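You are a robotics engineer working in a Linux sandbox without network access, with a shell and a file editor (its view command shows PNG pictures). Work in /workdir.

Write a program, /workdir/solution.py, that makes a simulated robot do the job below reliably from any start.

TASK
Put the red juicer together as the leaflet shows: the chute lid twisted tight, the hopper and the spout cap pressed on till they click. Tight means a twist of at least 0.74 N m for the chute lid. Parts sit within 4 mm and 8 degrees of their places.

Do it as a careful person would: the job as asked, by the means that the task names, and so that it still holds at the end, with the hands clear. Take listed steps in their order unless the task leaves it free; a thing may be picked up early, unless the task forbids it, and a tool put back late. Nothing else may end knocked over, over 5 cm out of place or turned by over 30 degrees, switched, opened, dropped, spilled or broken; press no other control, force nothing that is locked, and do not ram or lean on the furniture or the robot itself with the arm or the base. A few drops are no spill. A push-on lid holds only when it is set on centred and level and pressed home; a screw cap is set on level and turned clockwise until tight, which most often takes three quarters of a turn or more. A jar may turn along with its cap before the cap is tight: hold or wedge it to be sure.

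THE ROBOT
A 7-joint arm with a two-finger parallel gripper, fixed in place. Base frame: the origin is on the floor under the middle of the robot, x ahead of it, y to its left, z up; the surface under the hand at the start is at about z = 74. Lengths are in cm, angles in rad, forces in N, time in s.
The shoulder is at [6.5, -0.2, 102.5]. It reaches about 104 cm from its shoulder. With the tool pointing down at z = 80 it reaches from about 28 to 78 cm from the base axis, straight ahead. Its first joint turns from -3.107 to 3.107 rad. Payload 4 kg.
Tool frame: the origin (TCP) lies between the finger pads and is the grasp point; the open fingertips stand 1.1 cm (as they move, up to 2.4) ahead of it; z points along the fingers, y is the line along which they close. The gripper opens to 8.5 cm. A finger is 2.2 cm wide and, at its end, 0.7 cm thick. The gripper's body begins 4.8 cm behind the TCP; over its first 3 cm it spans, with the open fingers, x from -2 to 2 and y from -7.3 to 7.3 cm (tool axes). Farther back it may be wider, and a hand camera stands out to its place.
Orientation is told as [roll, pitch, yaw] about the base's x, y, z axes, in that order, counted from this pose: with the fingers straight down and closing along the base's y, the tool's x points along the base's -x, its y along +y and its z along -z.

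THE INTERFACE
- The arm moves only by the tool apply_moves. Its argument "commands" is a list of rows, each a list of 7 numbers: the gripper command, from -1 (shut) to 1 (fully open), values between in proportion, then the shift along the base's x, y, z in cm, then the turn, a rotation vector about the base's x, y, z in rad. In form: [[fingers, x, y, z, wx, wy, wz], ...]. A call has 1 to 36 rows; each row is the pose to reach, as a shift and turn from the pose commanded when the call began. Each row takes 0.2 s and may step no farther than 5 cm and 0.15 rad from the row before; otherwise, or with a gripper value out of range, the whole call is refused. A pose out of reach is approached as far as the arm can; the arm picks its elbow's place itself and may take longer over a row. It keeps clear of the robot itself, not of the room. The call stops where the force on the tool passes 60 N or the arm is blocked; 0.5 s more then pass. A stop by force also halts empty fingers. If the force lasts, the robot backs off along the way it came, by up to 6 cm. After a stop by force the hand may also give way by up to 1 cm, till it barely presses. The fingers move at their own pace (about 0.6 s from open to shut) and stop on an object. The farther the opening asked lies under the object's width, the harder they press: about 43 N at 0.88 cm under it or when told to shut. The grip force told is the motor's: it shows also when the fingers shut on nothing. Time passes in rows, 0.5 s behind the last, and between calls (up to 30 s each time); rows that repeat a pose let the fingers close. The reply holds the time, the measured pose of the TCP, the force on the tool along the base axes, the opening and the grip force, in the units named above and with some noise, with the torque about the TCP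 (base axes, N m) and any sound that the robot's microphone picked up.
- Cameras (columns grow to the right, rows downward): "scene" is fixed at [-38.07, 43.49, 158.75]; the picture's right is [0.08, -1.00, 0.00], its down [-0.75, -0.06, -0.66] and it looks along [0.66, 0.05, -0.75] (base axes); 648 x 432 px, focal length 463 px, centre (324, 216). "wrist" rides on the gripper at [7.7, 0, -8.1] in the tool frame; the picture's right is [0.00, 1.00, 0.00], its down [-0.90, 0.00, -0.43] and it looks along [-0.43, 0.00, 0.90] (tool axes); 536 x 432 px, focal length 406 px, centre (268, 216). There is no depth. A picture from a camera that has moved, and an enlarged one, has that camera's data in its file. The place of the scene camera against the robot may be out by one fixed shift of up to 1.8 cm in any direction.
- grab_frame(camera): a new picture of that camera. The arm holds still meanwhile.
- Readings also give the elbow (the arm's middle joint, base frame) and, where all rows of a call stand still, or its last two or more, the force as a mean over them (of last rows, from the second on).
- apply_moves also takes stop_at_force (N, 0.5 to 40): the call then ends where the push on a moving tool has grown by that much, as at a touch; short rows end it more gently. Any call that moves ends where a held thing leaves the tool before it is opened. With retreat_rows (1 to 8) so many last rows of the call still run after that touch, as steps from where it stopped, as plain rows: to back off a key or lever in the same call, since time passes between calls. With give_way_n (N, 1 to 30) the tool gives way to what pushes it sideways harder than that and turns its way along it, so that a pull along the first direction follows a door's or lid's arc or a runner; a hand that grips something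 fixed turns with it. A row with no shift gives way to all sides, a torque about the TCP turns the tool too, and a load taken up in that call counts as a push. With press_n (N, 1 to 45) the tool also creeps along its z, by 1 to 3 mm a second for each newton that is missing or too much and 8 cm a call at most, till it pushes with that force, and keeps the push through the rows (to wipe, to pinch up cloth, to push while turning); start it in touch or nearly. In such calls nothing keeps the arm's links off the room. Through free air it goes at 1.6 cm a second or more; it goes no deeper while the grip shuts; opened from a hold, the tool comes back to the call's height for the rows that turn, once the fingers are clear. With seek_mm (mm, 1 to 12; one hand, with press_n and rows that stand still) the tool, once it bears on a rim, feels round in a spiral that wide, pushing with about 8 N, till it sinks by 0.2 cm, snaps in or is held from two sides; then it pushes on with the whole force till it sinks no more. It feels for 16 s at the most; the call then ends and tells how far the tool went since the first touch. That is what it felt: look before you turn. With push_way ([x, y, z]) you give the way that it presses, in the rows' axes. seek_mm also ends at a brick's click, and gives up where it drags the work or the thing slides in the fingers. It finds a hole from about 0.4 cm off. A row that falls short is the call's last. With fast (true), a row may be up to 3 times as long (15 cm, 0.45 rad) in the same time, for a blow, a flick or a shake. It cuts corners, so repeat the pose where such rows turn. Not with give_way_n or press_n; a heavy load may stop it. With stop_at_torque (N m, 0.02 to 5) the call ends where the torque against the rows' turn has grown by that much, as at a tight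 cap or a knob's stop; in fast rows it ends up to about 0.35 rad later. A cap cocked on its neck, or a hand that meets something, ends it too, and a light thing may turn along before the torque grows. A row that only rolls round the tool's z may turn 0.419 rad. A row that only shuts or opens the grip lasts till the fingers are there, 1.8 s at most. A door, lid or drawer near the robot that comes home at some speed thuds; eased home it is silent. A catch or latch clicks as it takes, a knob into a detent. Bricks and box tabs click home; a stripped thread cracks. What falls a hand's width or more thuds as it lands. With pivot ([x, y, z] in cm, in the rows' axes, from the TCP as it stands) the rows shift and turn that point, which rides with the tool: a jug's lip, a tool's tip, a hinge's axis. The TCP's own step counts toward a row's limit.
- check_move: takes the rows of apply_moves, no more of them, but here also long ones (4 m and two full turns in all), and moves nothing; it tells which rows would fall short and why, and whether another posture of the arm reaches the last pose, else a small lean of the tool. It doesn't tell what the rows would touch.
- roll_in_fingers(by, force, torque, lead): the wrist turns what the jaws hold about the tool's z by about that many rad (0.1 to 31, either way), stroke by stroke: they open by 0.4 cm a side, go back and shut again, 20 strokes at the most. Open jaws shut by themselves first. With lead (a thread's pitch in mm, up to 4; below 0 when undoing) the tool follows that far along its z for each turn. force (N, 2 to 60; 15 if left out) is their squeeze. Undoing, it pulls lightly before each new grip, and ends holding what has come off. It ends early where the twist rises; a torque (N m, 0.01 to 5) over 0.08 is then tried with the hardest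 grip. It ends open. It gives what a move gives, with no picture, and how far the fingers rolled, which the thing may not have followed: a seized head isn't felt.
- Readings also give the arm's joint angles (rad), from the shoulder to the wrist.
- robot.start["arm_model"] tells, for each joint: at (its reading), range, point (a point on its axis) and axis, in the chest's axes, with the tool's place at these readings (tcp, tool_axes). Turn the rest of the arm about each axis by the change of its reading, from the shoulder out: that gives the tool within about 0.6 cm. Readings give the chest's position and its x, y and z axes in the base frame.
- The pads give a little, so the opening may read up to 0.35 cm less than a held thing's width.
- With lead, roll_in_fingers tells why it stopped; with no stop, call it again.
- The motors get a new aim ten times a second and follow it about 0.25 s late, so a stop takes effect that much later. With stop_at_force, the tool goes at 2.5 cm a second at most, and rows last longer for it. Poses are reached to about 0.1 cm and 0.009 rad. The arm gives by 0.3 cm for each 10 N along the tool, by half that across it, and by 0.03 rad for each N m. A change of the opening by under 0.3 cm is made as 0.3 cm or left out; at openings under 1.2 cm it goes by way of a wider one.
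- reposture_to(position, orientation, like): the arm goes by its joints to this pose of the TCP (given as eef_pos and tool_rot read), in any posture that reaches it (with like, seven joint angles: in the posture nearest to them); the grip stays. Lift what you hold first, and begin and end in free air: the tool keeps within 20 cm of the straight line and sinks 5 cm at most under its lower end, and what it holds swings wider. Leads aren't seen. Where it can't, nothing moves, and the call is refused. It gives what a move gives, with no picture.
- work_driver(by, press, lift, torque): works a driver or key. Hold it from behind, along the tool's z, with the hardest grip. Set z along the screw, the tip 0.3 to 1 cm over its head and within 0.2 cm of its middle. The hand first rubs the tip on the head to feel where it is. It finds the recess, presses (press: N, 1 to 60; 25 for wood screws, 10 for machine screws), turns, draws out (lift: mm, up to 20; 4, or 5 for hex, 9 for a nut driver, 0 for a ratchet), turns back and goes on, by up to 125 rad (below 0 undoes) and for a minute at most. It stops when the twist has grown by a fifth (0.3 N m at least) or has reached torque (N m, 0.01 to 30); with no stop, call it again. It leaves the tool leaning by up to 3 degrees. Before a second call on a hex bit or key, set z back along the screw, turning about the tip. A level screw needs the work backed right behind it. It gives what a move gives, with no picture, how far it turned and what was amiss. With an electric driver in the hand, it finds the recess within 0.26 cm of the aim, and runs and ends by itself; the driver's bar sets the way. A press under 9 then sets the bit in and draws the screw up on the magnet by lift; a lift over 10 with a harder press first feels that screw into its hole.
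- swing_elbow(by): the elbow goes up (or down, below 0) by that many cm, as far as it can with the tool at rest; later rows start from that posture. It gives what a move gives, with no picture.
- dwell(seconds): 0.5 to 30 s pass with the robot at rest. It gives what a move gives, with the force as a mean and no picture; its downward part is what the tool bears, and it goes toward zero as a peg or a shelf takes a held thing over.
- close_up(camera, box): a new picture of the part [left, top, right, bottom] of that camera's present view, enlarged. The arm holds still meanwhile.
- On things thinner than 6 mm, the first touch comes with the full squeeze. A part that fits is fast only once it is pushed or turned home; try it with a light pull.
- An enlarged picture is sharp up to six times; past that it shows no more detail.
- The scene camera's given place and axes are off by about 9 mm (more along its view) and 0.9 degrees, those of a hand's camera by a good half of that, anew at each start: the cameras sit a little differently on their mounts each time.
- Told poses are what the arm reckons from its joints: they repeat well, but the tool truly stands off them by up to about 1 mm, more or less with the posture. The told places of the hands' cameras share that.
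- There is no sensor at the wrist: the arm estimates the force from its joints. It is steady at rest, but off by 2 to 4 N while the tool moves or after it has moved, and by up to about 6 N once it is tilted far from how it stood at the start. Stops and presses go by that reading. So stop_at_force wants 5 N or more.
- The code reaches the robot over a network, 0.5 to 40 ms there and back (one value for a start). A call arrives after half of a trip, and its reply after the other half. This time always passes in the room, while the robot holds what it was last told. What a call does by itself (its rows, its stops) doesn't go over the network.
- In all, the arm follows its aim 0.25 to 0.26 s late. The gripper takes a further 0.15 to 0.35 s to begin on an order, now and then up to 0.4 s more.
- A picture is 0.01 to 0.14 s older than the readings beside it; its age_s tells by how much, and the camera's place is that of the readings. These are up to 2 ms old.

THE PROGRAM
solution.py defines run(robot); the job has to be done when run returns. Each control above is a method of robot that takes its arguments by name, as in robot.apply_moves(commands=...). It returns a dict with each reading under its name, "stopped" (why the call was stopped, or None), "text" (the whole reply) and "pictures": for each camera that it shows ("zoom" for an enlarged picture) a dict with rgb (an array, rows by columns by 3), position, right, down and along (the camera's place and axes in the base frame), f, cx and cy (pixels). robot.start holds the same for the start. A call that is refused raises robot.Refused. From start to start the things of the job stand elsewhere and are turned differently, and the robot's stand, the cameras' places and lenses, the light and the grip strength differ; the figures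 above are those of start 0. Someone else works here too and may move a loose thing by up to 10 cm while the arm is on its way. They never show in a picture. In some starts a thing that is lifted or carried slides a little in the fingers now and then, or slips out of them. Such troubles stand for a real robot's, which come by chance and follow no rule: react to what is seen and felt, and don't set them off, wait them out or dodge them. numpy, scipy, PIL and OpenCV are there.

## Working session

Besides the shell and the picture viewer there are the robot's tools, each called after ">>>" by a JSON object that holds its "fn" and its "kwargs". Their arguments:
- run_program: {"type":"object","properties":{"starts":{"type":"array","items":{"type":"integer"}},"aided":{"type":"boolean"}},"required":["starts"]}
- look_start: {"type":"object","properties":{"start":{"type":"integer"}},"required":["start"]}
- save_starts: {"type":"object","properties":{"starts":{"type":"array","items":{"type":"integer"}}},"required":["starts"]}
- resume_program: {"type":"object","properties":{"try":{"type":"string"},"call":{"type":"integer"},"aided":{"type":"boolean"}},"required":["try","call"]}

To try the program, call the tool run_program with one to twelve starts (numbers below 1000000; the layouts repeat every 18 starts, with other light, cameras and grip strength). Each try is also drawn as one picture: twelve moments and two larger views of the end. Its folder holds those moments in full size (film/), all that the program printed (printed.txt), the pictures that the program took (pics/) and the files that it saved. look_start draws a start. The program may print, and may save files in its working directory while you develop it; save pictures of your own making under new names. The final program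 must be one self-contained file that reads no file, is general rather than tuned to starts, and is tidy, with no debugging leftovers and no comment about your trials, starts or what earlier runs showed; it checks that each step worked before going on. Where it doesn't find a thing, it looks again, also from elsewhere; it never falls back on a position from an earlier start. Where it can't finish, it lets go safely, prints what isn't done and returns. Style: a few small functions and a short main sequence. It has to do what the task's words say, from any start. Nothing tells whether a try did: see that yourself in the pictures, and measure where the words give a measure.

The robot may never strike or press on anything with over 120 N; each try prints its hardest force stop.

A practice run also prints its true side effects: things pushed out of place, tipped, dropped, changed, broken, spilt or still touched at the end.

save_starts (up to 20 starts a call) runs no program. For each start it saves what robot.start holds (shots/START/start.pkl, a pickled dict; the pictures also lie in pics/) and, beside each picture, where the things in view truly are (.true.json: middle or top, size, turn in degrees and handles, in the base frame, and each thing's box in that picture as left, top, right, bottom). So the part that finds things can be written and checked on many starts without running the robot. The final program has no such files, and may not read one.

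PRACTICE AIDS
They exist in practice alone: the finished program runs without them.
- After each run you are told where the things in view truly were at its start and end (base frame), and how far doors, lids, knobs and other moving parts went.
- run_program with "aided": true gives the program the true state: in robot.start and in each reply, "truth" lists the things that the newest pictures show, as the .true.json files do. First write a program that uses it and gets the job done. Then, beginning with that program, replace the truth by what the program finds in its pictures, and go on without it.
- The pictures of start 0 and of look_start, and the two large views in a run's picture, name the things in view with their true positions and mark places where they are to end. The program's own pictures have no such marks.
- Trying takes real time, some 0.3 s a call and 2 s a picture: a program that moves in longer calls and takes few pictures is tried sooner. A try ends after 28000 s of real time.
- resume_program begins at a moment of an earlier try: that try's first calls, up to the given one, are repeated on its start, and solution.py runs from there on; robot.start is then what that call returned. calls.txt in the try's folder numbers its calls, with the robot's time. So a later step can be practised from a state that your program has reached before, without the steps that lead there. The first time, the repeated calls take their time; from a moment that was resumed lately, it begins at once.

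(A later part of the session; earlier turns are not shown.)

>>> {"fn": "run_program", "kwargs": {"starts": [0,1,3,4,5,7,8,9,10,13,15,24], "aided": true}}

```text
start 0: the program ran to its end; ended at 232 s after 196 calls; force stops 0; side effects: none; picture: runs/020_start0/film.png
truly, at the start (base frame, cm): motor base middle [26.0, 39.8, 82.2], turned -45.0 degrees; juice beaker middle [33.7, 56.2, 78.8], turned 15.0 degrees; pulp beaker middle [41.1, 43.9, 78.8], turned 143.0 degrees; froth sieve middle [66.6, 34.0, 75.5], turned 1.0 degrees; shaft seal middle [51.3, 39.3, 74.7], turned 144.0 degrees; juicing bowl middle [-1.1, 67.0, 77.6], turned 46.0 degrees; wiper cage middle [6.6, 54.3, 76.5], turned -40.0 degrees; cone strainer middle [19.6, 67.2, 76.8], turned -54.0 degrees; screw auger middle [52.7, 50.5, 78.4], turned 134.0 degrees; food pusher middle [45.8, 10.6, 79.6], turned -17.0 degrees; spout cap middle [12.7, 38.8, 75.0], turned -153.0 degrees; chute lid middle [59.2, 20.0, 79.6], turned -125.0 degrees; feed hopper middle [39.1, 19.0, 76.2], turned 48.0 degrees
truly, at the end (base frame, cm): motor base middle [26.0, 39.8, 82.2], turned -45.0 degrees; juice beaker middle [17.7, 48.2, 79.4], turned 14.0 degrees; pulp beaker middle [34.3, 31.5, 79.4], turned 145.0 degrees; froth sieve middle [17.8, 48.3, 84.1], turned 15.0 degrees; shaft seal middle [26.0, 39.7, 87.2], turned 144.0 degrees; juicing bowl middle [25.9, 39.6, 90.1], turned -45.0 degrees; wiper cage middle [6.6, 54.3, 76.5], turned -40.0 degrees; cone strainer middle [19.6, 67.2, 76.8], turned -54.0 degrees; screw auger middle [52.7, 50.5, 78.4], turned 134.0 degrees; food pusher middle [45.8, 10.6, 79.6], turned -17.0 degrees; spout cap middle [18.6, 47.1, 90.7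], turned 163.0 degrees; chute lid middle [59.2, 20.0, 79.6], turned -125.0 degrees; feed hopper middle [39.1, 19.0, 76.2], turned 48.0 degrees
truly, parts that move: green tray right inner wall turns from 90 (shut) to 0 (open) degrees: -0 at the start, -0 to -0 on the way, -0 at the end; green tray right wall top turns from 90 (shut) to 0 (open) degrees: -0 at the start, -0 to -0 on the way, -0 at the end; green tray right outer wall turns from 90 (shut) to 0 (open) degrees: 0 at the start, 0 to 0 on the way, 0 at the end
apply 2 [18.32, 47.28, 91.64] [0.009, -0.192, -0.764] F [-6.3, 6.2, 10.8] T [-0.02, 0.18, -0.05] w 2.4 42.5 q 1.3 0.6 -0.2 1.4 0.3 1.2 0.8 
   cap push 11.5 H 9.8 V 9.9 dz -0.10
 #184 apply 2 [18.33, 47.3, 91.61] [0.009, -0.192, -0.764] F [-6.3, 6.2, 10.7] T [0.03, 0.15, -0.05] w 2.4 42.6 q 1.3 0.6 -0.2 1.4 0.3 1.2 0.8 
   cap push 12.2 H 9.8 V 9.8 dz -0.13
 #185 apply 2 [18.31, 47.32, 91.56] [0.009, -0.192, -0.764] F [-6.6, 6.1, 11.8] T [-0.02, 0.14, -0.05] w 2.4 42.7 q 1.3 0.6 -0.2 1.4 0.3 1.2 0.8 
   cap push 12.9 H 9.9 V 10.9 dz -0.18
 #186 apply 2 [18.26, 47.34, 91.43] [0.014, -0.195, -0.766] F [-7.0, 6.9, 11.7] T [-0.01, 0.14, -0.05] w 2.4 42.8 q 1.3 0.6 -0.2 1.5 0.3 1.2 0.8 
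   cap push 13.6 H 10.8 V 10.8 dz -0.31
 #187 apply 2 [18.23, 47.37, 91.33] [0.014, -0.195, -0.766] F [-7.6, 6.6, 12.2] T [-0.05, 0.16, -0.06] w 2.4 43.4 q 1.3 0.6 -0.2 1.5 0.3 1.2 0.8 
   cap push 14.3 H 11.0 V 11.3 dz -0.41
 #188 apply 2 [18.2, 47.4, 91.17] [0.014, -0.195, -0.766] F [-7.6, 7.3, 11.5] T [0.02, 0.09, 0.0] w 2.4 43.2 q 1.3 0.6 -0.2 1.5 0.3 1.2 0.8 
   cap push 15.0 H 11.5 V 10.6 dz -0.57
 #189 apply 2 [18.17, 47.44, 90.96] [0.014, -0.194, -0.764] F [-8.8, 8.5, 11.8] T [0.08, 0.05, 0.02] w 2.4 42.8 q 1.3 0.6 -0.2 1.5 0.3 1.2 0.8 
   cap push 15.7 H 13.2 V 10.9 dz -0.78
TROUBLE the spout cap did not click
 #190 grab_frame wrist
   MOVED juicing bowl [25.8, 39.6, 90.1] -> [25.3, 40.2, 91.6] -45.0 16 at trouble spout cap
   SEE trouble spout cap {'centre': [18.3, 47.3, 89.3], 'yaw': 156.0, 'tilt': 4, 'foot_top_z': [88.2, 90.5]}
 #191 grab_frame scene
   SEE scene spout cap {'centre': [18.3, 47.3, 89.3], 'yaw': 156.0, 'tilt': 4, 'foot_top_z': [88.2, 90.5]}
 #192 apply 1 [18.12, 47.44, 91.07] [0.014, -0.196, -0.764] F [0.2, -0.3, 2.0] T [-0.1, -0.01, -0.01] w 3.57 0.0 q 1.3 0.6 -0.2 1.5 0.3 1.2 0.8 ['mean force: [0.32, -0.51, 2.64]']
 #193 apply 2 [18.91, 46.73, 96.1] [0.004, -0.208, -0.771] F [0.1, 0.4, 0.7] T [-0.19, 0.02, 0.0] w 3.57 0.0 q 1.3 0.6 -0.2 1.4 0.3 1.3 0.8 
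 #194 apply 14 [12.4, 36.95, 107.41] [0.005, 0.403, -1.744] F [0.4, 1.1, 0.1] T [-0.28, -0.03, -0.27] w 3.57 0.1 q 1.2 -0.1 -0.2 2.0 -0.0 0.9 0.0 
 #195 grab_frame wrist
   MOVED juicing bowl [25.3, 40.2, 91.6] -> [25.9, 39.6, 90.1] -45.0 0 at search spout cap
   SEE search spout cap {'centre': [18.6, 47.1, 90.7], 'yaw': 163.0, 'tilt': 0, 'foot_top_z': [89.6, 91.7]}
 #196 grab_frame scene
   SEE scene spout cap {'centre': [18.6, 47.1, 90.7], 'yaw': 163.0, 'tilt': 0, 'foot_top_z': [89.6, 91.7]}
TIPPED

start 1: the program ran to its end; ended at 393 s after 323 calls; force stops 0; side effects: none; picture: runs/020_start1/film.png
truly, at the start (base frame, cm): motor base middle [26.4, 46.9, 82.2], turned -46.0 degrees; juice beaker middle [29.3, 65.8, 78.8], turned 81.0 degrees; pulp beaker middle [43.7, 59.2, 78.8], turned 58.0 degrees; froth sieve middle [48.9, 37.0, 75.5], turned -53.0 degrees; shaft seal middle [48.5, 10.8, 74.7], turned -133.0 degrees; juicing bowl middle [0.0, 75.2, 77.6], turned 46.0 degrees; wiper cage middle [4.0, 58.1, 76.5], turned 38.0 degrees; cone strainer middle [16.4, 71.8, 76.8], turned -16.0 degrees; screw auger middle [59.4, 45.7, 78.4], turned 117.0 degrees; food pusher middle [44.8, 16.0, 79.6], turned -129.0 degrees; spout cap middle [8.5, 50.0, 75.0], turned 54.0 degrees; chute lid middle [55.1, 23.5, 79.6], turned 43.0 degrees; feed hopper middle [40.4, 27.5, 76.2], turned 42.0 degrees
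truly, at the end (base frame, cm): motor base middle [26.4, 46.9, 82.2], turned -46.0 degrees; juice beaker middle [18.2, 55.4, 79.4], turned 114.0 degrees; pulp beaker middle [34.7, 38.3, 79.4], turned 64.0 degrees; froth sieve middle [18.2, 55.4, 84.1], turned -46.0 degrees; juicing bowl middle [26.2, 46.7, 90.1], turned -47.0 degrees; food pusher middle [26.4, 46.8, 102.7], turned -128.0 degrees; spout cap middle [19.3, 54.5, 90.6], turned 44.0 degrees; chute lid middle [26.4, 46.8, 98.1], turned -47.0 degrees; feed hopper middle [26.4, 46.8, 104.7], turned 42.0 degrees
truly, parts that move: green tray right inner wall turns from 90 (shut) to 0 (open) degrees: -0 at the start, -0 to -0 on the way, -0 at the end; green tray right wall top turns from 90 (shut) to 0 (open) degrees: -0 at the start, -0 to -0 on the way, -0 at the end; green tray right outer wall turns from 90 (shut) to 0 (open) degrees: 0 at the start, 0 to 0 on the way, 0 at the end; green tray right back ear turns from 90 (shut) to 0 (open) degrees: 0 at the start, 0 to 0 on the way, 0 at the end
.7 
 #308 grab_frame wrist
   SEE near food pusher {'centre': [44.8, 16.0, 79.6], 'yaw': -129.0, 'tilt': 0, 'foot_top_z': [74.0, 85.2]}
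 #309 apply 6 8 [44.78, 15.98, 85.15] [-0.002, 0.11, -2.25] F [-1.3, 0.6, -3.1] T [-0.03, -0.2, -0.09] w 5.48 0.1 q 0.5 0.5 0.2 2.0 -0.3 0.6 0.8 
 #310 apply 1 [44.8, 16.0, 85.15] [-0.003, 0.109, -2.25] F [-1.7, 0.4, -3.2] T [0.06, -0.28, -0.07] w 3.0 32.1 q 0.5 0.5 0.2 2.0 -0.3 0.6 0.8 ['mean force: [-1.64, 0.44, -3.26]']
 #311 apply 3 [44.79, 15.94, 87.12] [-0.002, 0.109, -2.25] F [-1.1, -0.5, -3.6] T [0.13, -0.25, -0.01] w 3.0 31.7 q 0.5 0.4 0.2 2.0 -0.2 0.7 0.8 
 #312 grab_frame wrist
   SEE lifted food pusher {'centre': [44.8, 15.9, 81.6], 'yaw': -129.0, 'tilt': 0, 'foot_top_z': [76.0, 87.2]}
   in hand off [-0.01 -0.1   0.02]
 #313 apply 18 [26.35, 46.93, 119.61] [0.002, 0.105, -2.236] F [0.8, -2.0, -0.6] T [0.24, 0.08, 0.08] w 3.0 31.6 q 1.3 0.4 0.2 0.8 -0.1 1.8 -0.2 
 #314 grab_frame wrist
   SEE above food pusher {'centre': [26.4, 46.9, 114.1], 'yaw': -129.0, 'tilt': 0, 'foot_top_z': [108.4, 119.7]}
   in hand off [0.03 0.07 0.01]
 #315 grab_frame scene
   SEE above food pusher {'centre': [26.4, 46.9, 114.0], 'yaw': -129.0, 'tilt': 0, 'foot_top_z': [108.4, 119.7]}
 #316 apply 1 [26.37, 46.81, 119.58] [0.002, 0.105, -2.236] F [0.9, -1.1, -0.9] T [0.09, 0.07, 0.08] w 3.0 31.2 q 1.3 0.4 0.2 0.8 -0.1 1.8 -0.2 
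 #317 apply 14 6 [26.38, 46.83, 114.04] [0.002, 0.105, -2.236] F [-0.5, -0.9, -1.0] T [0.09, -0.1, 0.12] w 3.0 31.5 q 1.3 0.4 0.2 1.0 -0.1 1.6 -0.2 
 #318 apply 13 6 [26.41, 46.79, 108.79] [-0.004, 0.103, -2.229] F [0.1, -0.2, -1.5] T [0.04, 0.06, 0.12] w 3.0 31.6 q 1.3 0.4 0.2 1.2 -0.1 1.4 -0.2 
 #319 apply 12 5 [26.41, 46.78, 108.22] [-0.003, 0.108, -2.231] F [0.1, -0.7, -0.9] T [0.11, 0.07, 0.11] w 3.0 31.7 q 1.3 0.4 0.2 1.2 -0.0 1.4 -0.2 ["stopped in row 9: the force on the tool changed by as much as was asked; the commanded pose now lies on the row's line, as far along as the tool got"]
   touch [ 0.04 -0.04  0.01]
 #320 apply 1 [26.41, 46.78, 108.23] [-0.003, 0.108, -2.231] F [0.1, -0.5, -1.2] T [0.11, 0.08, 0.13] w 4.16 0.1 q 1.3 0.4 0.2 1.2 -0.0 1.4 -0.2 ['mean force: [0.11, -0.49, -1.1]']
 #321 apply 7 [25.89, 46.22, 117.85] [-0.004, 0.107, -2.231] F [-2.1, -0.8, -1.8] T [0.19, -0.26, -0.04] w 4.16 0.0 q 1.3 0.4 0.2 0.9 -0.0 1.7 -0.2 
 #322 grab_frame wrist
   SEE placed food pusher {'centre': [26.4, 46.8, 102.7], 'yaw': -128.0, 'tilt': 0, 'foot_top_z': [97.1, 108.3]}
 #323 grab_frame scene
END t 392.6

start 3: the program ran to its end; ended at 200 s after 174 calls; force stops 0; side effects: none; picture: runs/020_start3/film.png
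truly, at the start (base frame, cm): motor base middle [26.0, 46.9, 82.2], turned -45.0 degrees; juice beaker middle [29.1, 68.6, 78.8], turned -54.0 degrees; pulp beaker middle [46.1, 48.7, 78.8], turned 178.0 degrees; froth sieve middle [36.4, 57.4, 75.5], turned 78.0 degrees; shaft seal middle [48.9, 10.3, 74.7], turned -76.0 degrees; juicing bowl middle [1.3, 76.2, 77.6], turned 45.0 degrees; wiper cage middle [6.2, 61.0, 76.5], turned -45.0 degrees; cone strainer middle [14.9, 70.6, 76.8], turned -32.0 degrees; screw auger middle [60.7, 40.8, 78.4], turned 139.0 degrees; food pusher middle [45.4, 17.8, 79.6], turned -6.0 degrees; spout cap middle [11.9, 46.7, 75.0], turned -30.0 degrees; chute lid middle [55.7, 24.4, 79.6], turned 47.0 degrees; feed hopper middle [39.2, 27.6, 76.2], turned 49.0 degrees
truly, at the end (base frame, cm): motor base middle [26.0, 46.9, 82.2], turned -45.0 degrees; juice beaker middle [17.6, 55.2, 79.4], turned -125.0 degrees; pulp beaker middle [34.3, 38.5, 79.4], turned 172.0 degrees; froth sieve middle [17.6, 55.2, 84.1], turned 111.0 degrees; shaft seal middle [26.0, 46.8, 87.2], turned -75.0 degrees; juicing bowl middle [25.8, 46.6, 90.1], turned -47.0 degrees; wiper cage middle [6.2, 61.0, 76.5], turned -45.0 degrees; cone strainer middle [14.9, 70.6, 76.8], turned -32.0 degrees; screw auger middle [60.7, 40.8, 78.4], turned 139.0 degrees; food pusher middle [45.4, 17.8, 79.6], turned -6.0 degrees; spout cap middle [11.9, 46.7, 75.0], turned -30.0 degrees; chute lid middle [55.7, 24.4, 79.6], turned 47.0 degrees; feed hopper middle [39.2, 27.6, 76.2], turned 49.0 degrees; green tray right inner wall middle [-6.5, 83.6, 74.1], turned to -0.0 degrees (shut 90.0, open 0.0); green tray right wall top middle [-8.4, 85.5, 74.1], turned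 to -0.0 degrees (shut 90.0, open 0.0); green tray right outer wall middle [-10.4, 87.5, 74.1], turned to 0.0 degrees (shut 90.0, open 0.0)
truly, parts that move: green tray right inner wall turns from 90 (shut) to 0 (open) degrees: -0 at the start, -0 to -0 on the way, -0 at the end; green tray right wall top turns from 90 (shut) to 0 (open) degrees: -0 at the start, -0 to -0 on the way, -0 at the end; green tray right outer wall turns from 90 (shut) to 0 (open) degrees: 0 at the start, 0 to 0 on the way, 0 at the end; green tray right back ear turns from 90 (shut) to 0 (open) degrees: 0 at the start, 0 to 0 on the way, 0 at the end
.4] [-0.005, 0.305, 3.061] F [-3.2, 3.7, -4.1] T [-0.23, 0.31, -0.08] w 0.47 36.2 q 1.6 0.4 0.4 1.8 0.2 0.9 -1.4 
 #160 apply 1 [25.46, 41.07, 94.62] [0.0, 0.307, 3.065] F [-4.0, 5.4, -6.2] T [-0.23, 0.61, 0.07] w 0.47 37.1 q 1.6 0.4 0.4 1.8 0.2 0.9 -1.4 
 #161 apply 1 [25.53, 41.02, 94.74] [0.0, 0.312, 3.056] F [-6.8, 6.5, -7.5] T [-0.09, 0.37, 0.17] w 0.47 36.6 q 1.6 0.4 0.4 1.7 0.2 0.9 -1.5 
 #162 apply 1 [25.58, 40.94, 94.69] [-0.005, 0.312, 3.054] F [-6.4, 7.6, -5.7] T [-0.05, 0.55, 0.28] w 0.47 36.9 q 1.6 0.4 0.4 1.8 0.2 0.9 -1.4 
 #163 apply 1 6 [25.67, 40.88, 94.58] [-0.009, 0.319, 3.051] F [-7.1, 6.3, -1.4] T [0.05, 0.46, 0.3] w 0.5 36.8 q 1.6 0.4 0.4 1.8 0.2 0.9 -1.5 
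 #164 apply 14 5 [25.71, 40.88, 94.38] [-0.013, 0.32, 3.052] F [0.2, 0.5, -2.7] T [0.02, 0.06, -0.01] w 0.5 37.2 q 1.6 0.4 0.4 1.8 0.2 0.9 -1.5 ["stopped in row 6: the force on the tool changed by as much as was asked; the commanded pose now lies on the row's line, as far along as the tool got"]
   touch [ 0.25 -0.31  0.61]
TROUBLE the juicing bowl does not go into its seat
 #165 grab_frame wrist
   SEE trouble juicing bowl {'centre': [26.2, 46.5, 91.0], 'yaw': -48.0, 'tilt': 6, 'foot_top_z': [86.2, 95.8]}
 #166 grab_frame scene
   SEE scene juicing bowl {'centre': [26.2, 46.5, 91.0], 'yaw': -48.0, 'tilt': 6, 'foot_top_z': [86.2, 95.8]}
 #167 apply 1 [25.83, 40.88, 94.41] [-0.014, 0.319, 3.053] F [1.8, 1.3, -0.7] T [-0.21, 0.04, -0.16] w 1.69 0.1 q 1.6 0.4 0.4 1.8 0.2 0.9 -1.5 ['mean force: [1.09, 0.7, -1.25]']
 #168 apply 2 [25.71, 40.85, 100.4] [-0.014, 0.317, 3.053] F [2.2, 0.3, -0.5] T [-0.16, 0.28, 0.04] w 1.69 0.1 q 1.6 0.3 0.4 1.7 0.2 1.1 -1.4 
 #169 apply 18 [1.23, 74.39, 107.33] [0.003, 0.403, -1.513] F [1.5, 0.3, 0.4] T [-0.11, 0.09, 0.05] w 1.69 0.0 q 1.6 0.9 -0.2 0.6 0.2 1.3 -0.1 
 #170 apply 1 [1.15, 74.59, 107.43] [-0.006, 0.405, -1.508] F [1.7, 1.3, -0.1] T [-0.25, 0.07, 0.11] w 1.69 0.0 q 1.6 0.9 -0.2 0.5 0.2 1.3 -0.0 
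 #171 apply 1 [1.23, 74.59, 107.27] [0.002, 0.394, -1.504] F [0.5, 0.7, 0.5] T [-0.23, 0.05, 0.15] w 1.69 0.0 q 1.6 0.9 -0.2 0.5 0.2 1.4 -0.0 
 #172 apply 1 [1.11, 74.5, 107.4] [0.005, 0.403, -1.504] F [0.8, 1.6, 0.3] T [-0.27, 0.03, 0.08] w 1.69 0.1 q 1.6 0.9 -0.2 0.5 0.2 1.3 -0.1 
 #173 grab_frame wrist
   SEE search juicing bowl {'centre': [25.8, 46.6, 90.1], 'yaw': -47.0, 'tilt': 0, 'foot_top_z': [86.5, 93.7]}
 #174 grab_frame scene
   SEE scene juicing bowl {'centre': [25.8, 46.6, 90.1], 'yaw': -47.0, 'tilt': 0, 'foot_top_z': [86.5, 93.7]}
TIPPED

start 4: the program ran to its end; ended at 387 s after 324 calls; force stops 0; side effects: none; picture: runs/020_start4/film.png
truly, at the start (base frame, cm): motor base middle [40.5, 33.6, 82.2], turned -44.0 degrees; juice beaker middle [43.8, 53.1, 78.8], turned 20.0 degrees; pulp beaker middle [55.9, 45.0, 78.8], turned -93.0 degrees; froth sieve middle [65.9, 36.7, 75.5], turned 25.0 degrees; shaft seal middle [62.6, -2.7, 74.7], turned -132.0 degrees; juicing bowl middle [18.4, 65.3, 77.6], turned 43.0 degrees; wiper cage middle [19.4, 47.1, 76.5], turned -46.0 degrees; cone strainer middle [32.8, 61.1, 76.8], turned -43.0 degrees; screw auger middle [75.9, 27.6, 78.4], turned 75.0 degrees; food pusher middle [81.7, 18.3, 79.6], turned -108.0 degrees; spout cap middle [39.0, 20.6, 75.0], turned -147.0 degrees; feed hopper middle [57.7, 16.5, 76.2], turned -58.0 degrees
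truly, at the end (base frame, cm): motor base middle [40.5, 33.6, 82.2], turned -44.0 degrees; juice beaker middle [32.1, 41.9, 79.4], turned 25.0 degrees; pulp beaker middle [49.0, 25.4, 79.4], turned -93.0 degrees; froth sieve middle [31.9, 41.9, 84.1], turned 26.0 degrees; juicing bowl middle [40.5, 33.4, 90.1], turned -45.0 degrees; food pusher middle [40.5, 33.6, 102.7], turned -104.0 degrees; spout cap middle [33.2, 40.9, 90.6], turned -144.0 degrees; chute lid middle [40.6, 33.6, 98.1], turned -50.0 degrees; feed hopper middle [40.6, 33.6, 104.7], turned -55.0 degrees
truly, parts that move: green tray right inner wall turns from 90 (shut) to 0 (open) degrees: -0 at the start, -0 to -0 on the way, -0 at the end; green tray right back ear turns from 90 (shut) to 0 (open) degrees: 0 at the start, 0 to 0 on the way, 0 at the end; green tray right wall top turns from 90 (shut) to 0 (open) degrees: -0 at the start, -0 to -0 on the way, -0 at the end; green tray right outer wall turns from 90 (shut) to 0 (open) degrees: 0 at the start, 0 to 0 on the way, 0 at the end; green tray right front ear turns from 90 (shut) to 0 (open) degrees: -0 at the start, -0 to -0 on the way, -0 at the end
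1.0 0.0 1.0 0.0 0.8 -0.0 
 #309 grab_frame wrist
   SEE near food pusher {'centre': [81.7, 18.3, 79.6], 'yaw': -108.0, 'tilt': 0, 'foot_top_z': [74.0, 85.2]}
 #310 apply 6 8 [81.54, 18.31, 85.29] [-0.002, 0.42, -2.939] F [-0.4, 0.0, 1.9] T [-0.02, 0.26, 0.08] w 5.5 0.0 q 0.2 1.0 0.0 0.9 0.0 0.8 -0.0 
 #311 apply 1 [81.54, 18.29, 85.27] [-0.002, 0.42, -2.941] F [-0.3, 0.0, 1.7] T [0.0, 0.26, 0.11] w 2.96 32.8 q 0.2 1.0 0.0 0.9 0.0 0.8 -0.0 ['mean force: [-0.44, 0.03, 1.75]']
 #312 apply 3 [81.48, 18.26, 87.33] [-0.002, 0.42, -2.941] F [0.0, 0.8, -0.2] T [-0.18, 0.09, -0.05] w 2.96 32.6 q 0.2 1.0 0.0 0.9 0.0 0.8 -0.0 
 #313 grab_frame wrist
   SEE lifted food pusher {'centre': [81.7, 18.3, 81.7], 'yaw': -108.0, 'tilt': 0, 'foot_top_z': [76.0, 87.3]}
   in hand off [ 0.08 -0.01  0.06]
 #314 apply 20 [40.41, 33.62, 119.71] [0.004, 0.41, -2.874] F [-0.1, -0.1, -0.3] T [0.11, 0.0, 0.19] w 2.96 32.8 q 1.0 0.2 0.0 1.3 0.2 1.4 -0.7 
 #315 apply 1 [40.39, 33.6, 119.7] [0.0, 0.422, -2.874] F [0.5, 0.7, -0.2] T [0.07, 0.16, 0.02] w 2.96 32.4 q 1.0 0.1 0.0 1.3 0.3 1.4 -0.7 
 #316 grab_frame wrist
   SEE above food pusher {'centre': [40.7, 33.6, 114.0], 'yaw': -104.0, 'tilt': 0, 'foot_top_z': [108.4, 119.6]}
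   in hand off [ 0.07 -0.04 -0.07]
 #317 grab_frame scene
   SEE above food pusher {'centre': [40.7, 33.6, 114.0], 'yaw': -104.0, 'tilt': 0, 'foot_top_z': [108.4, 119.6]}
 #318 apply 14 6 [40.41, 33.57, 114.18] [-0.003, 0.424, -2.883] F [0.2, 0.3, 1.9] T [-0.01, 0.29, 0.19] w 2.96 32.8 q 1.0 0.1 0.0 1.5 0.3 1.2 -0.7 
 #319 apply 13 6 [40.28, 33.59, 108.95] [-0.003, 0.426, -2.885] F [0.1, 0.6, 0.6] T [0.0, 0.12, -0.05] w 2.96 33.2 q 1.0 0.2 0.0 1.6 0.3 1.0 -0.8 
 #320 apply 12 5 [40.28, 33.58, 108.37] [0.005, 0.421, -2.876] F [-0.1, 0.1, 1.3] T [-0.18, 0.08, 0.0] w 2.96 32.7 q 1.0 0.2 0.0 1.6 0.3 1.0 -0.8 ["stopped in row 9: the force on the tool changed by as much as was asked; the commanded pose now lies on the row's line, as far along as the tool got"]
   touch [-0.04 -0.03 -0.03]
 #321 apply 1 [40.37, 33.56, 108.37] [0.0, 0.414, -2.878] F [-0.5, 0.0, 1.1] T [-0.04, 0.03, 0.1] w 4.25 0.0 q 1.0 0.2 0.0 1.6 0.3 1.0 -0.8 ['mean force: [-0.45, 0.02, 1.05]']
 #322 apply 7 [37.55, 32.85, 117.46] [-0.002, 0.414, -2.878] F [0.4, 0.1, 0.1] T [-0.05, 0.03, -0.08] w 4.25 0.1 q 1.0 0.1 0.0 1.4 0.3 1.3 -0.7 
 #323 grab_frame wrist
   SEE placed food pusher {'centre': [40.5, 33.6, 102.7], 'yaw': -104.0, 'tilt': 0, 'foot_top_z': [97.1, 108.3]}
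 #324 grab_frame scene
END t 386.9

start 5: the program ran to its end; ended at 214 s after 178 calls; force stops 0; side effects: none; picture: runs/020_start5/film.png
truly, at the start (base frame, cm): motor base middle [36.6, 36.3, 82.2], turned -45.0 degrees; juice beaker middle [37.9, 53.6, 78.8], turned -133.0 degrees; pulp beaker middle [64.0, 38.4, 78.8], turned 43.0 degrees; froth sieve middle [58.1, 25.3, 75.5], turned -40.0 degrees; shaft seal middle [61.5, 1.0, 74.7], turned 99.0 degrees; juicing bowl middle [12.0, 64.4, 77.6], turned 45.0 degrees; wiper cage middle [16.7, 49.8, 76.5], turned -47.0 degrees; cone strainer middle [31.5, 63.5, 76.8], turned 20.0 degrees; screw auger middle [48.1, 47.5, 78.4], turned -32.0 degrees; food pusher middle [63.0, 10.9, 79.6], turned -78.0 degrees; spout cap middle [24.1, 34.9, 75.0], turned 26.0 degrees; chute lid middle [79.7, 32.0, 79.6], turned 89.0 degrees; feed hopper middle [48.6, 16.1, 76.2], turned 43.0 degrees
truly, at the end (base frame, cm): motor base middle [36.6, 36.3, 82.2], turned -45.0 degrees; juice beaker middle [28.3, 44.7, 79.4], turned -135.0 degrees; pulp beaker middle [45.1, 28.0, 79.4], turned 95.0 degrees; froth sieve middle [28.3, 44.7, 84.1], turned -35.0 degrees; shaft seal middle [36.6, 36.2, 87.2], turned 105.0 degrees; juicing bowl middle [36.5, 36.1, 90.1], turned -45.0 degrees; wiper cage middle [16.7, 49.8, 76.5], turned -47.0 degrees; cone strainer middle [31.5, 63.5, 76.8], turned 20.0 degrees; screw auger middle [48.1, 47.5, 78.4], turned -32.0 degrees; food pusher middle [63.0, 10.9, 79.6], turned -78.0 degrees; spout cap middle [41.6, 64.9, 75.2], turned -129.0 degrees; chute lid middle [79.7, 32.0, 79.6], turned 89.0 degrees; feed hopper middle [48.6, 16.1, 76.2], turned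 43.0 degrees
truly, parts that move: green tray right inner wall turns from 90 (shut) to 0 (open) degrees: -0 at the start, -0 to -0 on the way, -0 at the end; green tray right wall top turns from 90 (shut) to 0 (open) degrees: -0 at the start, -0 to -0 on the way, -0 at the end; green tray right outer wall turns from 90 (shut) to 0 (open) degrees: 0 at the start, 0 to 0 on the way, 0 at the end
 [29.05, 43.95, 91.39] [0.003, -0.309, -0.784] F [-2.6, 1.7, 1.6] T [-0.06, -0.36, 0.02] w 2.4 33.1 q 1.2 0.7 -0.2 1.4 0.4 1.3 0.9 
   cap push 1.7 H 2.2 V 1.0 dz -0.08
 #166 apply 2 [29.15, 43.9, 91.34] [0.003, -0.309, -0.784] F [-3.5, 2.1, 1.9] T [-0.02, -0.41, 0.02] w 2.4 32.8 q 1.2 0.7 -0.2 1.4 0.4 1.2 0.9 
   cap push 2.4 H 3.1 V 1.3 dz -0.13
 #167 apply 2 [29.21, 43.82, 91.36] [0.003, -0.307, -0.784] F [-3.5, 2.2, 2.3] T [-0.02, -0.38, 0.02] w 2.4 32.8 q 1.2 0.7 -0.2 1.4 0.4 1.2 0.9 
   cap push 3.1 H 3.2 V 1.7 dz -0.11
 #168 apply 2 [29.42, 43.64, 91.19] [0.003, -0.309, -0.784] F [-3.5, 0.8, 1.7] T [-0.16, -0.5, 0.05] w 2.4 33.4 q 1.2 0.7 -0.2 1.4 0.4 1.2 0.9 
   cap push 3.8 H 2.2 V 1.1 dz -0.28
 #169 apply 2 [29.5, 43.51, 91.1] [0.003, -0.309, -0.784] F [-2.8, 0.8, 1.9] T [-0.07, -0.35, 0.02] w 2.4 32.5 q 1.2 0.7 -0.2 1.4 0.4 1.2 0.9 
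   cap push 4.5 H 1.7 V 1.3 dz -0.37
 #170 apply 2 [29.73, 43.35, 90.92] [0.002, -0.312, -0.785] F [-2.4, 0.1, 2.6] T [0.01, -0.6, -0.01] w 2.4 33.0 q 1.1 0.7 -0.2 1.4 0.4 1.2 0.9 
   cap push 5.2 H 0.9 V 2.0 dz -0.55
 #171 apply 2 [29.7, 43.31, 90.86] [0.004, -0.311, -0.784] F [-4.6, 1.4, 3.2] T [0.08, -0.73, -0.04] w 2.4 32.8 q 1.1 0.7 -0.2 1.4 0.4 1.2 0.9 
   cap push 5.9 H 3.4 V 2.6 dz -0.61
TROUBLE the spout cap did not click
 #172 grab_frame wrist
   MOVED juicing bowl [36.4, 36.1, 90.1] -> [35.2, 37.2, 92.5] -46.0 28 at trouble spout cap
   SEE trouble spout cap {'centre': [30.0, 43.0, 89.1], 'yaw': -24.0, 'tilt': 1, 'foot_top_z': [88.0, 90.1]}
 #173 grab_frame scene
   SEE scene spout cap {'centre': [30.0, 43.0, 89.1], 'yaw': -24.0, 'tilt': 1, 'foot_top_z': [88.0, 90.1]}
 #174 apply 1 [29.74, 43.26, 90.87] [0.002, -0.312, -0.785] F [-1.5, -1.3, -0.7] T [0.11, -0.41, 0.03] w 3.6 0.0 q 1.1 0.7 -0.2 1.4 0.4 1.2 0.9 ['mean force: [-1.9, -0.96, 0.19]']
 #175 apply 2 [29.71, 43.31, 96.57] [0.002, -0.313, -0.783] F [-0.3, -0.6, 0.0] T [0.14, -0.17, -0.02] w 3.6 0.1 q 1.1 0.6 -0.2 1.3 0.4 1.4 1.0 ['heard: thud']
 #176 apply 16 [23.25, 33.15, 107.39] [-0.005, 0.401, -2.051] F [-1.4, -0.6, -0.7] T [-0.03, -0.31, -0.08] w 3.6 0.0 q 0.9 -0.1 -0.1 2.0 -0.0 0.9 0.0 
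 #177 grab_frame wrist
   MOVED juicing bowl [35.2, 37.2, 92.5] -> [36.5, 36.1, 90.1] -45.0 0 at search spout cap
   SEE search spout cap {'centre': [41.6, 64.9, 75.2], 'yaw': -129.0, 'tilt': 87, 'foot_top_z': [73.9, 76.4]}
 #178 grab_frame scene
   SEE scene spout cap {'centre': [41.6, 64.9, 75.2], 'yaw': -129.0, 'tilt': 87, 'foot_top_z': [73.9, 76.4]}
TIPPED

start 7: the program ran to its end; ended at 226 s after 193 calls; force stops 0; side effects: none; picture: runs/020_start7/film.png
truly, at the start (base frame, cm): motor base middle [22.9, 37.7, 82.2], turned -45.0 degrees; juice beaker middle [55.8, 47.0, 78.8], turned -42.0 degrees; pulp beaker middle [38.7, 41.8, 78.8], turned -72.0 degrees; froth sieve middle [42.5, 55.4, 75.5], turned -126.0 degrees; shaft seal middle [44.2, 11.0, 74.7], turned -98.0 degrees; juicing bowl middle [-0.2, 67.9, 77.6], turned 46.0 degrees; wiper cage middle [6.2, 53.9, 76.5], turned -45.0 degrees; cone strainer middle [17.7, 65.2, 76.8], turned 170.0 degrees; screw auger middle [49.1, 29.6, 78.4], turned 106.0 degrees; food pusher middle [68.1, 26.3, 79.6], turned 113.0 degrees; spout cap middle [27.6, 50.7, 75.0], turned 44.0 degrees; chute lid middle [56.8, 15.2, 79.6], turned 40.0 degrees; feed hopper middle [39.4, 20.1, 76.2], turned 34.0 degrees
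truly, at the end (base frame, cm): motor base middle [22.9, 37.7, 82.2], turned -45.0 degrees; juice beaker middle [14.6, 46.1, 79.4], turned -55.0 degrees; froth sieve middle [14.6, 46.1, 84.1], turned -125.0 degrees; shaft seal middle [22.9, 37.6, 87.2], turned -108.0 degrees; juicing bowl middle [23.5, 37.0, 91.4], turned -45.0 degrees; wiper cage middle [6.2, 53.9, 76.5], turned -45.0 degrees; cone strainer middle [17.7, 65.2, 76.8], turned 170.0 degrees; screw auger middle [49.1, 29.6, 78.4], turned 106.0 degrees; food pusher middle [68.1, 26.3, 79.6], turned 113.0 degrees; spout cap middle [19.2, 42.5, 92.2], turned -31.0 degrees; chute lid middle [56.8, 15.2, 79.6], turned 40.0 degrees; feed hopper middle [39.4, 20.1, 76.2], turned 34.0 degrees; red juicer leaflet middle [41.3, 83.4, 87.3], turned -51.0 degrees
truly, parts that move: green tray right inner wall turns from 90 (shut) to 0 (open) degrees: -0 at the start, -0 to -0 on the way, -0 at the end; green tray right wall top turns from 90 (shut) to 0 (open) degrees: -0 at the start, -0 to -0 on the way, -0 at the end; green tray right front ear turns from 90 (shut) to 0 (open) degrees: -0 at the start, -0 to -0 on the way, -0 at the end
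ap push 18.5 H 11.8 V 17.1 dz -0.35
 #180 apply 2 [16.87, 43.93, 90.72] [-0.009, -0.004, 2.342] F [-10.3, 3.9, 19.8] T [-0.1, -0.22, -0.06] w 2.39 37.5 q 1.6 0.5 0.4 1.7 -0.2 1.0 -1.9 
   cap push 19.2 H 9.9 V 19.4 dz -0.38
 #181 apply 2 [16.87, 43.92, 90.72] [-0.011, -0.004, 2.342] F [-10.8, 5.7, 19.4] T [-0.08, -0.23, -0.06] w 2.39 37.3 q 1.6 0.5 0.4 1.7 -0.2 1.0 -1.9 
   cap push 19.9 H 11.5 V 19.0 dz -0.38
 #182 apply 2 [16.87, 43.92, 90.73] [-0.009, -0.005, 2.342] F [-10.6, 5.6, 19.4] T [-0.07, -0.2, -0.06] w 2.39 37.8 q 1.6 0.5 0.4 1.7 -0.2 1.0 -1.9 
   cap push 20.6 H 11.3 V 19.0 dz -0.37
 #183 apply 2 [16.88, 43.93, 90.72] [-0.009, -0.005, 2.342] F [-11.4, 4.1, 21.7] T [-0.09, -0.17, -0.06] w 2.39 37.8 q 1.6 0.5 0.4 1.7 -0.2 1.0 -1.9 
   cap push 21.3 H 10.8 V 21.3 dz -0.38
 #184 apply 2 [16.88, 43.92, 90.72] [-0.01, -0.005, 2.342] F [-10.7, 5.0, 21.2] T [-0.04, -0.17, -0.05] w 2.39 38.0 q 1.6 0.5 0.4 1.7 -0.2 1.0 -1.9 
   cap push 22.0 H 11.0 V 20.8 dz -0.38
TROUBLE the spout cap did not click
 #185 grab_frame wrist
   MOVED juicing bowl [22.7, 37.6, 90.1] -> [22.3, 38.1, 92.0] -45.0 21 at trouble spout cap
   SEE trouble spout cap {'centre': [16.8, 44.1, 89.2], 'yaw': -25.0, 'tilt': 14, 'foot_top_z': [87.9, 90.6]}
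 #186 grab_frame scene
   SEE scene spout cap {'centre': [16.8, 44.1, 89.2], 'yaw': -25.0, 'tilt': 14, 'foot_top_z': [87.9, 90.6]}
 #187 apply 1 [16.93, 43.89, 90.66] [-0.01, -0.007, 2.344] F [-1.0, 0.7, 0.0] T [-0.21, -0.17, 0.08] w 3.59 0.0 q 1.6 0.5 0.4 1.7 -0.2 1.0 -1.9 ['mean force: [-1.3, 0.35, 1.51]']
 #188 apply 2 [17.6, 43.14, 95.46] [-0.005, 0.004, 2.344] F [-1.9, -1.5, -0.7] T [0.26, -0.33, -0.1] w 3.57 0.0 q 1.6 0.4 0.4 1.7 -0.2 1.1 -1.9 
 #189 apply 21 [26.89, 49.02, 107.46] [0.007, 0.396, -1.976] F [-0.8, -0.7, 0.8] T [0.13, -0.21, 0.06] w 3.59 0.0 q 1.1 0.3 -0.1 1.5 0.1 0.9 -0.0 
 #190 apply 1 [26.87, 48.9, 107.29] [-0.002, 0.405, -1.972] F [-0.8, -0.2, 0.0] T [0.16, -0.13, -0.07] w 3.59 0.0 q 1.1 0.3 -0.1 1.6 0.0 0.9 -0.0 
 #191 apply 1 [26.89, 48.97, 107.36] [-0.002, 0.398, -1.972] F [-0.3, 0.8, 0.7] T [-0.07, -0.03, -0.08] w 3.59 0.0 q 1.1 0.3 -0.1 1.5 0.0 0.9 -0.0 
 #192 grab_frame wrist
   MOVED juicing bowl [22.3, 38.1, 92.0] -> [23.5, 37.0, 91.4] -45.0 5 at search spout cap
   SEE search spout cap {'centre': [19.2, 42.5, 92.2], 'yaw': -31.0, 'tilt': 5, 'foot_top_z': [91.0, 93.3]}
 #193 grab_frame scene
   SEE scene spout cap {'centre': [19.2, 42.5, 92.2], 'yaw': -31.0, 'tilt': 5, 'foot_top_z': [91.0, 93.3]}
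TIPPED

start 8: the program ran to its end; ended at 410 s after 348 calls; force stops 0; side effects: none; picture: runs/020_start8/film.png
truly, at the start (base frame, cm): motor base middle [38.7, 39.2, 82.2], turned -45.0 degrees; juice beaker middle [47.3, 58.4, 78.8], turned 41.0 degrees; pulp beaker middle [60.4, 49.6, 78.8], turned -64.0 degrees; froth sieve middle [64.5, 29.5, 75.5], turned 7.0 degrees; shaft seal middle [67.7, 5.7, 74.7], turned -97.0 degrees; juicing bowl middle [14.4, 67.5, 77.6], turned 40.0 degrees; wiper cage middle [24.5, 57.9, 76.5], turned -45.0 degrees; cone strainer middle [37.3, 68.6, 76.8], turned -21.0 degrees; screw auger middle [75.7, 42.0, 78.4], turned 15.0 degrees; food pusher middle [61.9, 12.7, 79.6], turned -34.0 degrees; spout cap middle [38.5, 24.7, 75.0], turned -170.0 degrees; chute lid middle [74.7, 15.7, 79.6], turned -46.0 degrees; feed hopper middle [53.0, 19.9, 76.2], turned 45.0 degrees
truly, at the end (base frame, cm): motor base middle [38.7, 39.2, 82.2], turned -45.0 degrees; juice beaker middle [30.3, 47.5, 79.4], turned 4.0 degrees; pulp beaker middle [46.9, 30.9, 79.4], turned -35.0 degrees; froth sieve middle [30.3, 47.5, 84.1], turned 4.0 degrees; juicing bowl middle [38.4, 39.1, 90.1], turned -45.0 degrees; food pusher middle [38.6, 39.3, 102.7], turned -35.0 degrees; spout cap middle [31.3, 46.6, 90.6], turned 166.0 degrees; chute lid middle [38.6, 39.3, 98.1], turned -134.0 degrees; feed hopper middle [38.6, 39.3, 104.7], turned 45.0 degrees
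truly, parts that move: green tray right inner wall turns from 90 (shut) to 0 (open) degrees: -0 at the start, -0 to -0 on the way, -0 at the end; green tray right wall top turns from 90 (shut) to 0 (open) degrees: -0 at the start, -0 to -0 on the way, -0 at the end; green tray right front ear turns from 90 (shut) to 0 (open) degrees: -0 at the start, -0 to -0 on the way, -0 at the end; green tray right outer wall turns from 90 (shut) to 0 (open) degrees: 0 at the start, 0 to 0 on the way, 0 at the end
-0.1 1.0 0.7 
 #333 grab_frame wrist
   SEE near food pusher {'centre': [61.9, 12.7, 79.6], 'yaw': -34.0, 'tilt': 0, 'foot_top_z': [74.0, 85.2]}
 #334 apply 6 8 [61.81, 12.68, 85.11] [0.002, 0.101, -2.335] F [-0.9, 1.1, 0.1] T [0.03, -0.15, 0.01] w 5.51 0.0 q 0.2 0.7 -0.0 1.4 -0.1 0.9 0.7 
 #335 apply 1 [61.92, 12.66, 85.1] [0.002, 0.1, -2.335] F [-0.2, 1.2, 0.8] T [-0.05, -0.05, -0.06] w 2.96 32.5 q 0.2 0.7 -0.0 1.4 -0.1 0.9 0.7 ['mean force: [-0.38, 1.56, 0.41]']
 #336 apply 3 [61.84, 12.68, 87.15] [0.002, 0.101, -2.335] F [-0.1, 1.9, -0.9] T [-0.2, -0.01, -0.13] w 2.96 32.6 q 0.2 0.7 -0.0 1.4 -0.1 0.9 0.6 
 #337 grab_frame wrist
   SEE lifted food pusher {'centre': [61.8, 12.7, 81.6], 'yaw': -34.0, 'tilt': 0, 'foot_top_z': [76.0, 87.3]}
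   in hand off [-0.04  0.05 -0.01]
 #338 apply 18 [38.68, 39.21, 119.6] [0.004, 0.108, -2.355] F [-0.3, 1.5, -0.3] T [-0.09, 0.03, -0.01] w 2.96 32.3 q 0.9 0.4 -0.1 0.8 0.0 1.8 -0.1 
 #339 grab_frame wrist
   SEE above food pusher {'centre': [38.7, 39.2, 114.1], 'yaw': -35.0, 'tilt': 1, 'foot_top_z': [108.5, 119.7]}
   in hand off [-0.01 -0.07  0.05]
 #340 grab_frame scene
   SEE above food pusher {'centre': [38.7, 39.2, 114.1], 'yaw': -35.0, 'tilt': 1, 'foot_top_z': [108.5, 119.8]}
 #341 apply 1 [38.59, 39.33, 119.59] [0.002, 0.108, -2.353] F [-0.6, 2.6, -0.6] T [-0.3, -0.01, -0.06] w 2.96 33.0 q 0.9 0.4 -0.1 0.8 0.0 1.8 -0.1 
 #342 apply 14 6 [38.68, 39.33, 114.08] [0.0, 0.107, -2.355] F [0.3, 1.5, 0.9] T [-0.15, 0.03, 0.0] w 2.96 33.0 q 0.9 0.4 -0.0 1.0 0.0 1.6 -0.1 
 #343 apply 13 6 [38.64, 39.28, 108.76] [0.0, 0.105, -2.355] F [0.9, 0.7, -0.2] T [0.02, 0.17, 0.05] w 2.96 33.1 q 0.9 0.4 -0.0 1.2 0.0 1.4 -0.1 
 #344 apply 12 5 [38.66, 39.24, 108.26] [-0.004, 0.105, -2.363] F [1.0, 0.6, 1.0] T [0.11, 0.16, 0.11] w 2.96 33.2 q 0.9 0.4 -0.0 1.2 0.0 1.4 -0.1 ["stopped in row 9: the force on the tool changed by as much as was asked; the commanded pose now lies on the row's line, as far along as the tool got"]
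   touch [ 0.02 -0.06  0.06]
 #345 apply 1 [38.56, 39.3, 108.24] [-0.004, 0.105, -2.363] F [1.2, 0.5, 0.7] T [0.1, 0.15, 0.11] w 4.26 0.0 q 0.9 0.4 -0.0 1.2 0.0 1.4 -0.1 ['mean force: [1.12, 0.63, 0.67]']
 #346 apply 7 [38.08, 38.71, 117.84] [-0.004, 0.105, -2.363] F [-0.5, -0.4, 1.1] T [0.18, -0.07, -0.03] w 4.26 0.1 q 0.9 0.4 -0.0 0.9 0.0 1.7 -0.1 
 #347 grab_frame wrist
   SEE placed food pusher {'centre': [38.6, 39.3, 102.7], 'yaw': -35.0, 'tilt': 0, 'foot_top_z': [97.1, 108.3]}
 #348 grab_frame scene
END t 410.0

start 9: the program ran to its end; ended at 428 s after 369 calls; force stops 0; side effects: none; picture: runs/020_start9/film.png
truly, at the start (base frame, cm): motor base middle [43.6, 36.3, 82.2], turned -45.0 degrees; juice beaker middle [56.0, 47.1, 78.8], turned -168.0 degrees; pulp beaker middle [60.9, 36.3, 78.8], turned -45.0 degrees; froth sieve middle [75.5, 9.5, 75.5], turned 140.0 degrees; shaft seal middle [69.3, 1.4, 74.7], turned 161.0 degrees; juicing bowl middle [20.5, 66.9, 77.6], turned 43.0 degrees; wiper cage middle [22.8, 50.0, 76.5], turned -47.0 degrees; cone strainer middle [38.8, 62.3, 76.8], turned -44.0 degrees; screw auger middle [68.8, 27.2, 78.4], turned 22.0 degrees; food pusher middle [64.1, 6.9, 79.6], turned -77.0 degrees; spout cap middle [44.5, 20.9, 75.0], turned -1.0 degrees; chute lid middle [74.8, 44.4, 79.6], turned 66.0 degrees; feed hopper middle [57.7, 16.0, 76.2], turned 130.0 degrees
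truly, at the end (base frame, cm): motor base middle [43.6, 36.3, 82.2], turned -45.0 degrees; juice beaker middle [35.3, 44.7, 79.4], turned 175.0 degrees; pulp beaker middle [51.9, 28.0, 79.4], turned -45.0 degrees; froth sieve middle [35.3, 44.7, 84.1], turned 134.0 degrees; juicing bowl middle [43.6, 36.1, 90.1], turned -47.0 degrees; food pusher middle [43.7, 36.3, 102.7], turned -73.0 degrees; spout cap middle [36.6, 43.9, 90.6], turned -45.0 degrees; chute lid middle [43.7, 36.3, 98.1], turned -26.0 degrees; feed hopper middle [43.7, 36.3, 104.7], turned 127.0 degrees
truly, parts that move: green tray right inner wall turns from 90 (shut) to 0 (open) degrees: -0 at the start, -0 to -0 on the way, -0 at the end; green tray right wall top turns from 90 (shut) to 0 (open) degrees: -0 at the start, -0 to -0 on the way, -0 at the end; green tray right outer wall turns from 90 (shut) to 0 (open) degrees: 0 at the start, 0 to 0 on the way, 0 at the end; green tray right front ear turns from 90 (shut) to 0 (open) degrees: -0 at the start, -0 to -0 on the way, -0 at the end; green tray right back ear turns from 90 (shut) to 0 (open) degrees: 0 at the start, 0 to 0 on the way, 0 at the end
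.1 0.7 0.0 1.3 -0.1 1.0 0.7 
 #354 apply 1 [63.92, 6.68, 88.14] [0.002, 0.106, -2.389] F [0.3, 1.0, -2.4] T [-0.19, 0.11, 0.18] w 5.51 0.1 q 0.1 0.7 0.0 1.3 -0.1 1.0 0.7 
 #355 grab_frame wrist
   SEE near food pusher {'centre': [64.1, 6.9, 79.6], 'yaw': -77.0, 'tilt': 0, 'foot_top_z': [74.0, 85.2]}
 #356 apply 7 8 [64.0, 6.87, 85.17] [0.0, 0.106, -2.389] F [0.1, 0.6, -1.6] T [-0.13, -0.02, 0.18] w 5.51 0.1 q 0.1 0.8 0.0 1.4 -0.1 0.9 0.7 
 #357 apply 1 [64.08, 6.82, 85.21] [0.002, 0.105, -2.391] F [-0.1, -0.2, 1.3] T [-0.14, -0.04, 0.09] w 2.96 31.7 q 0.1 0.8 0.0 1.4 -0.1 0.9 0.7 ['mean force: [0.1, -0.06, -0.17]']
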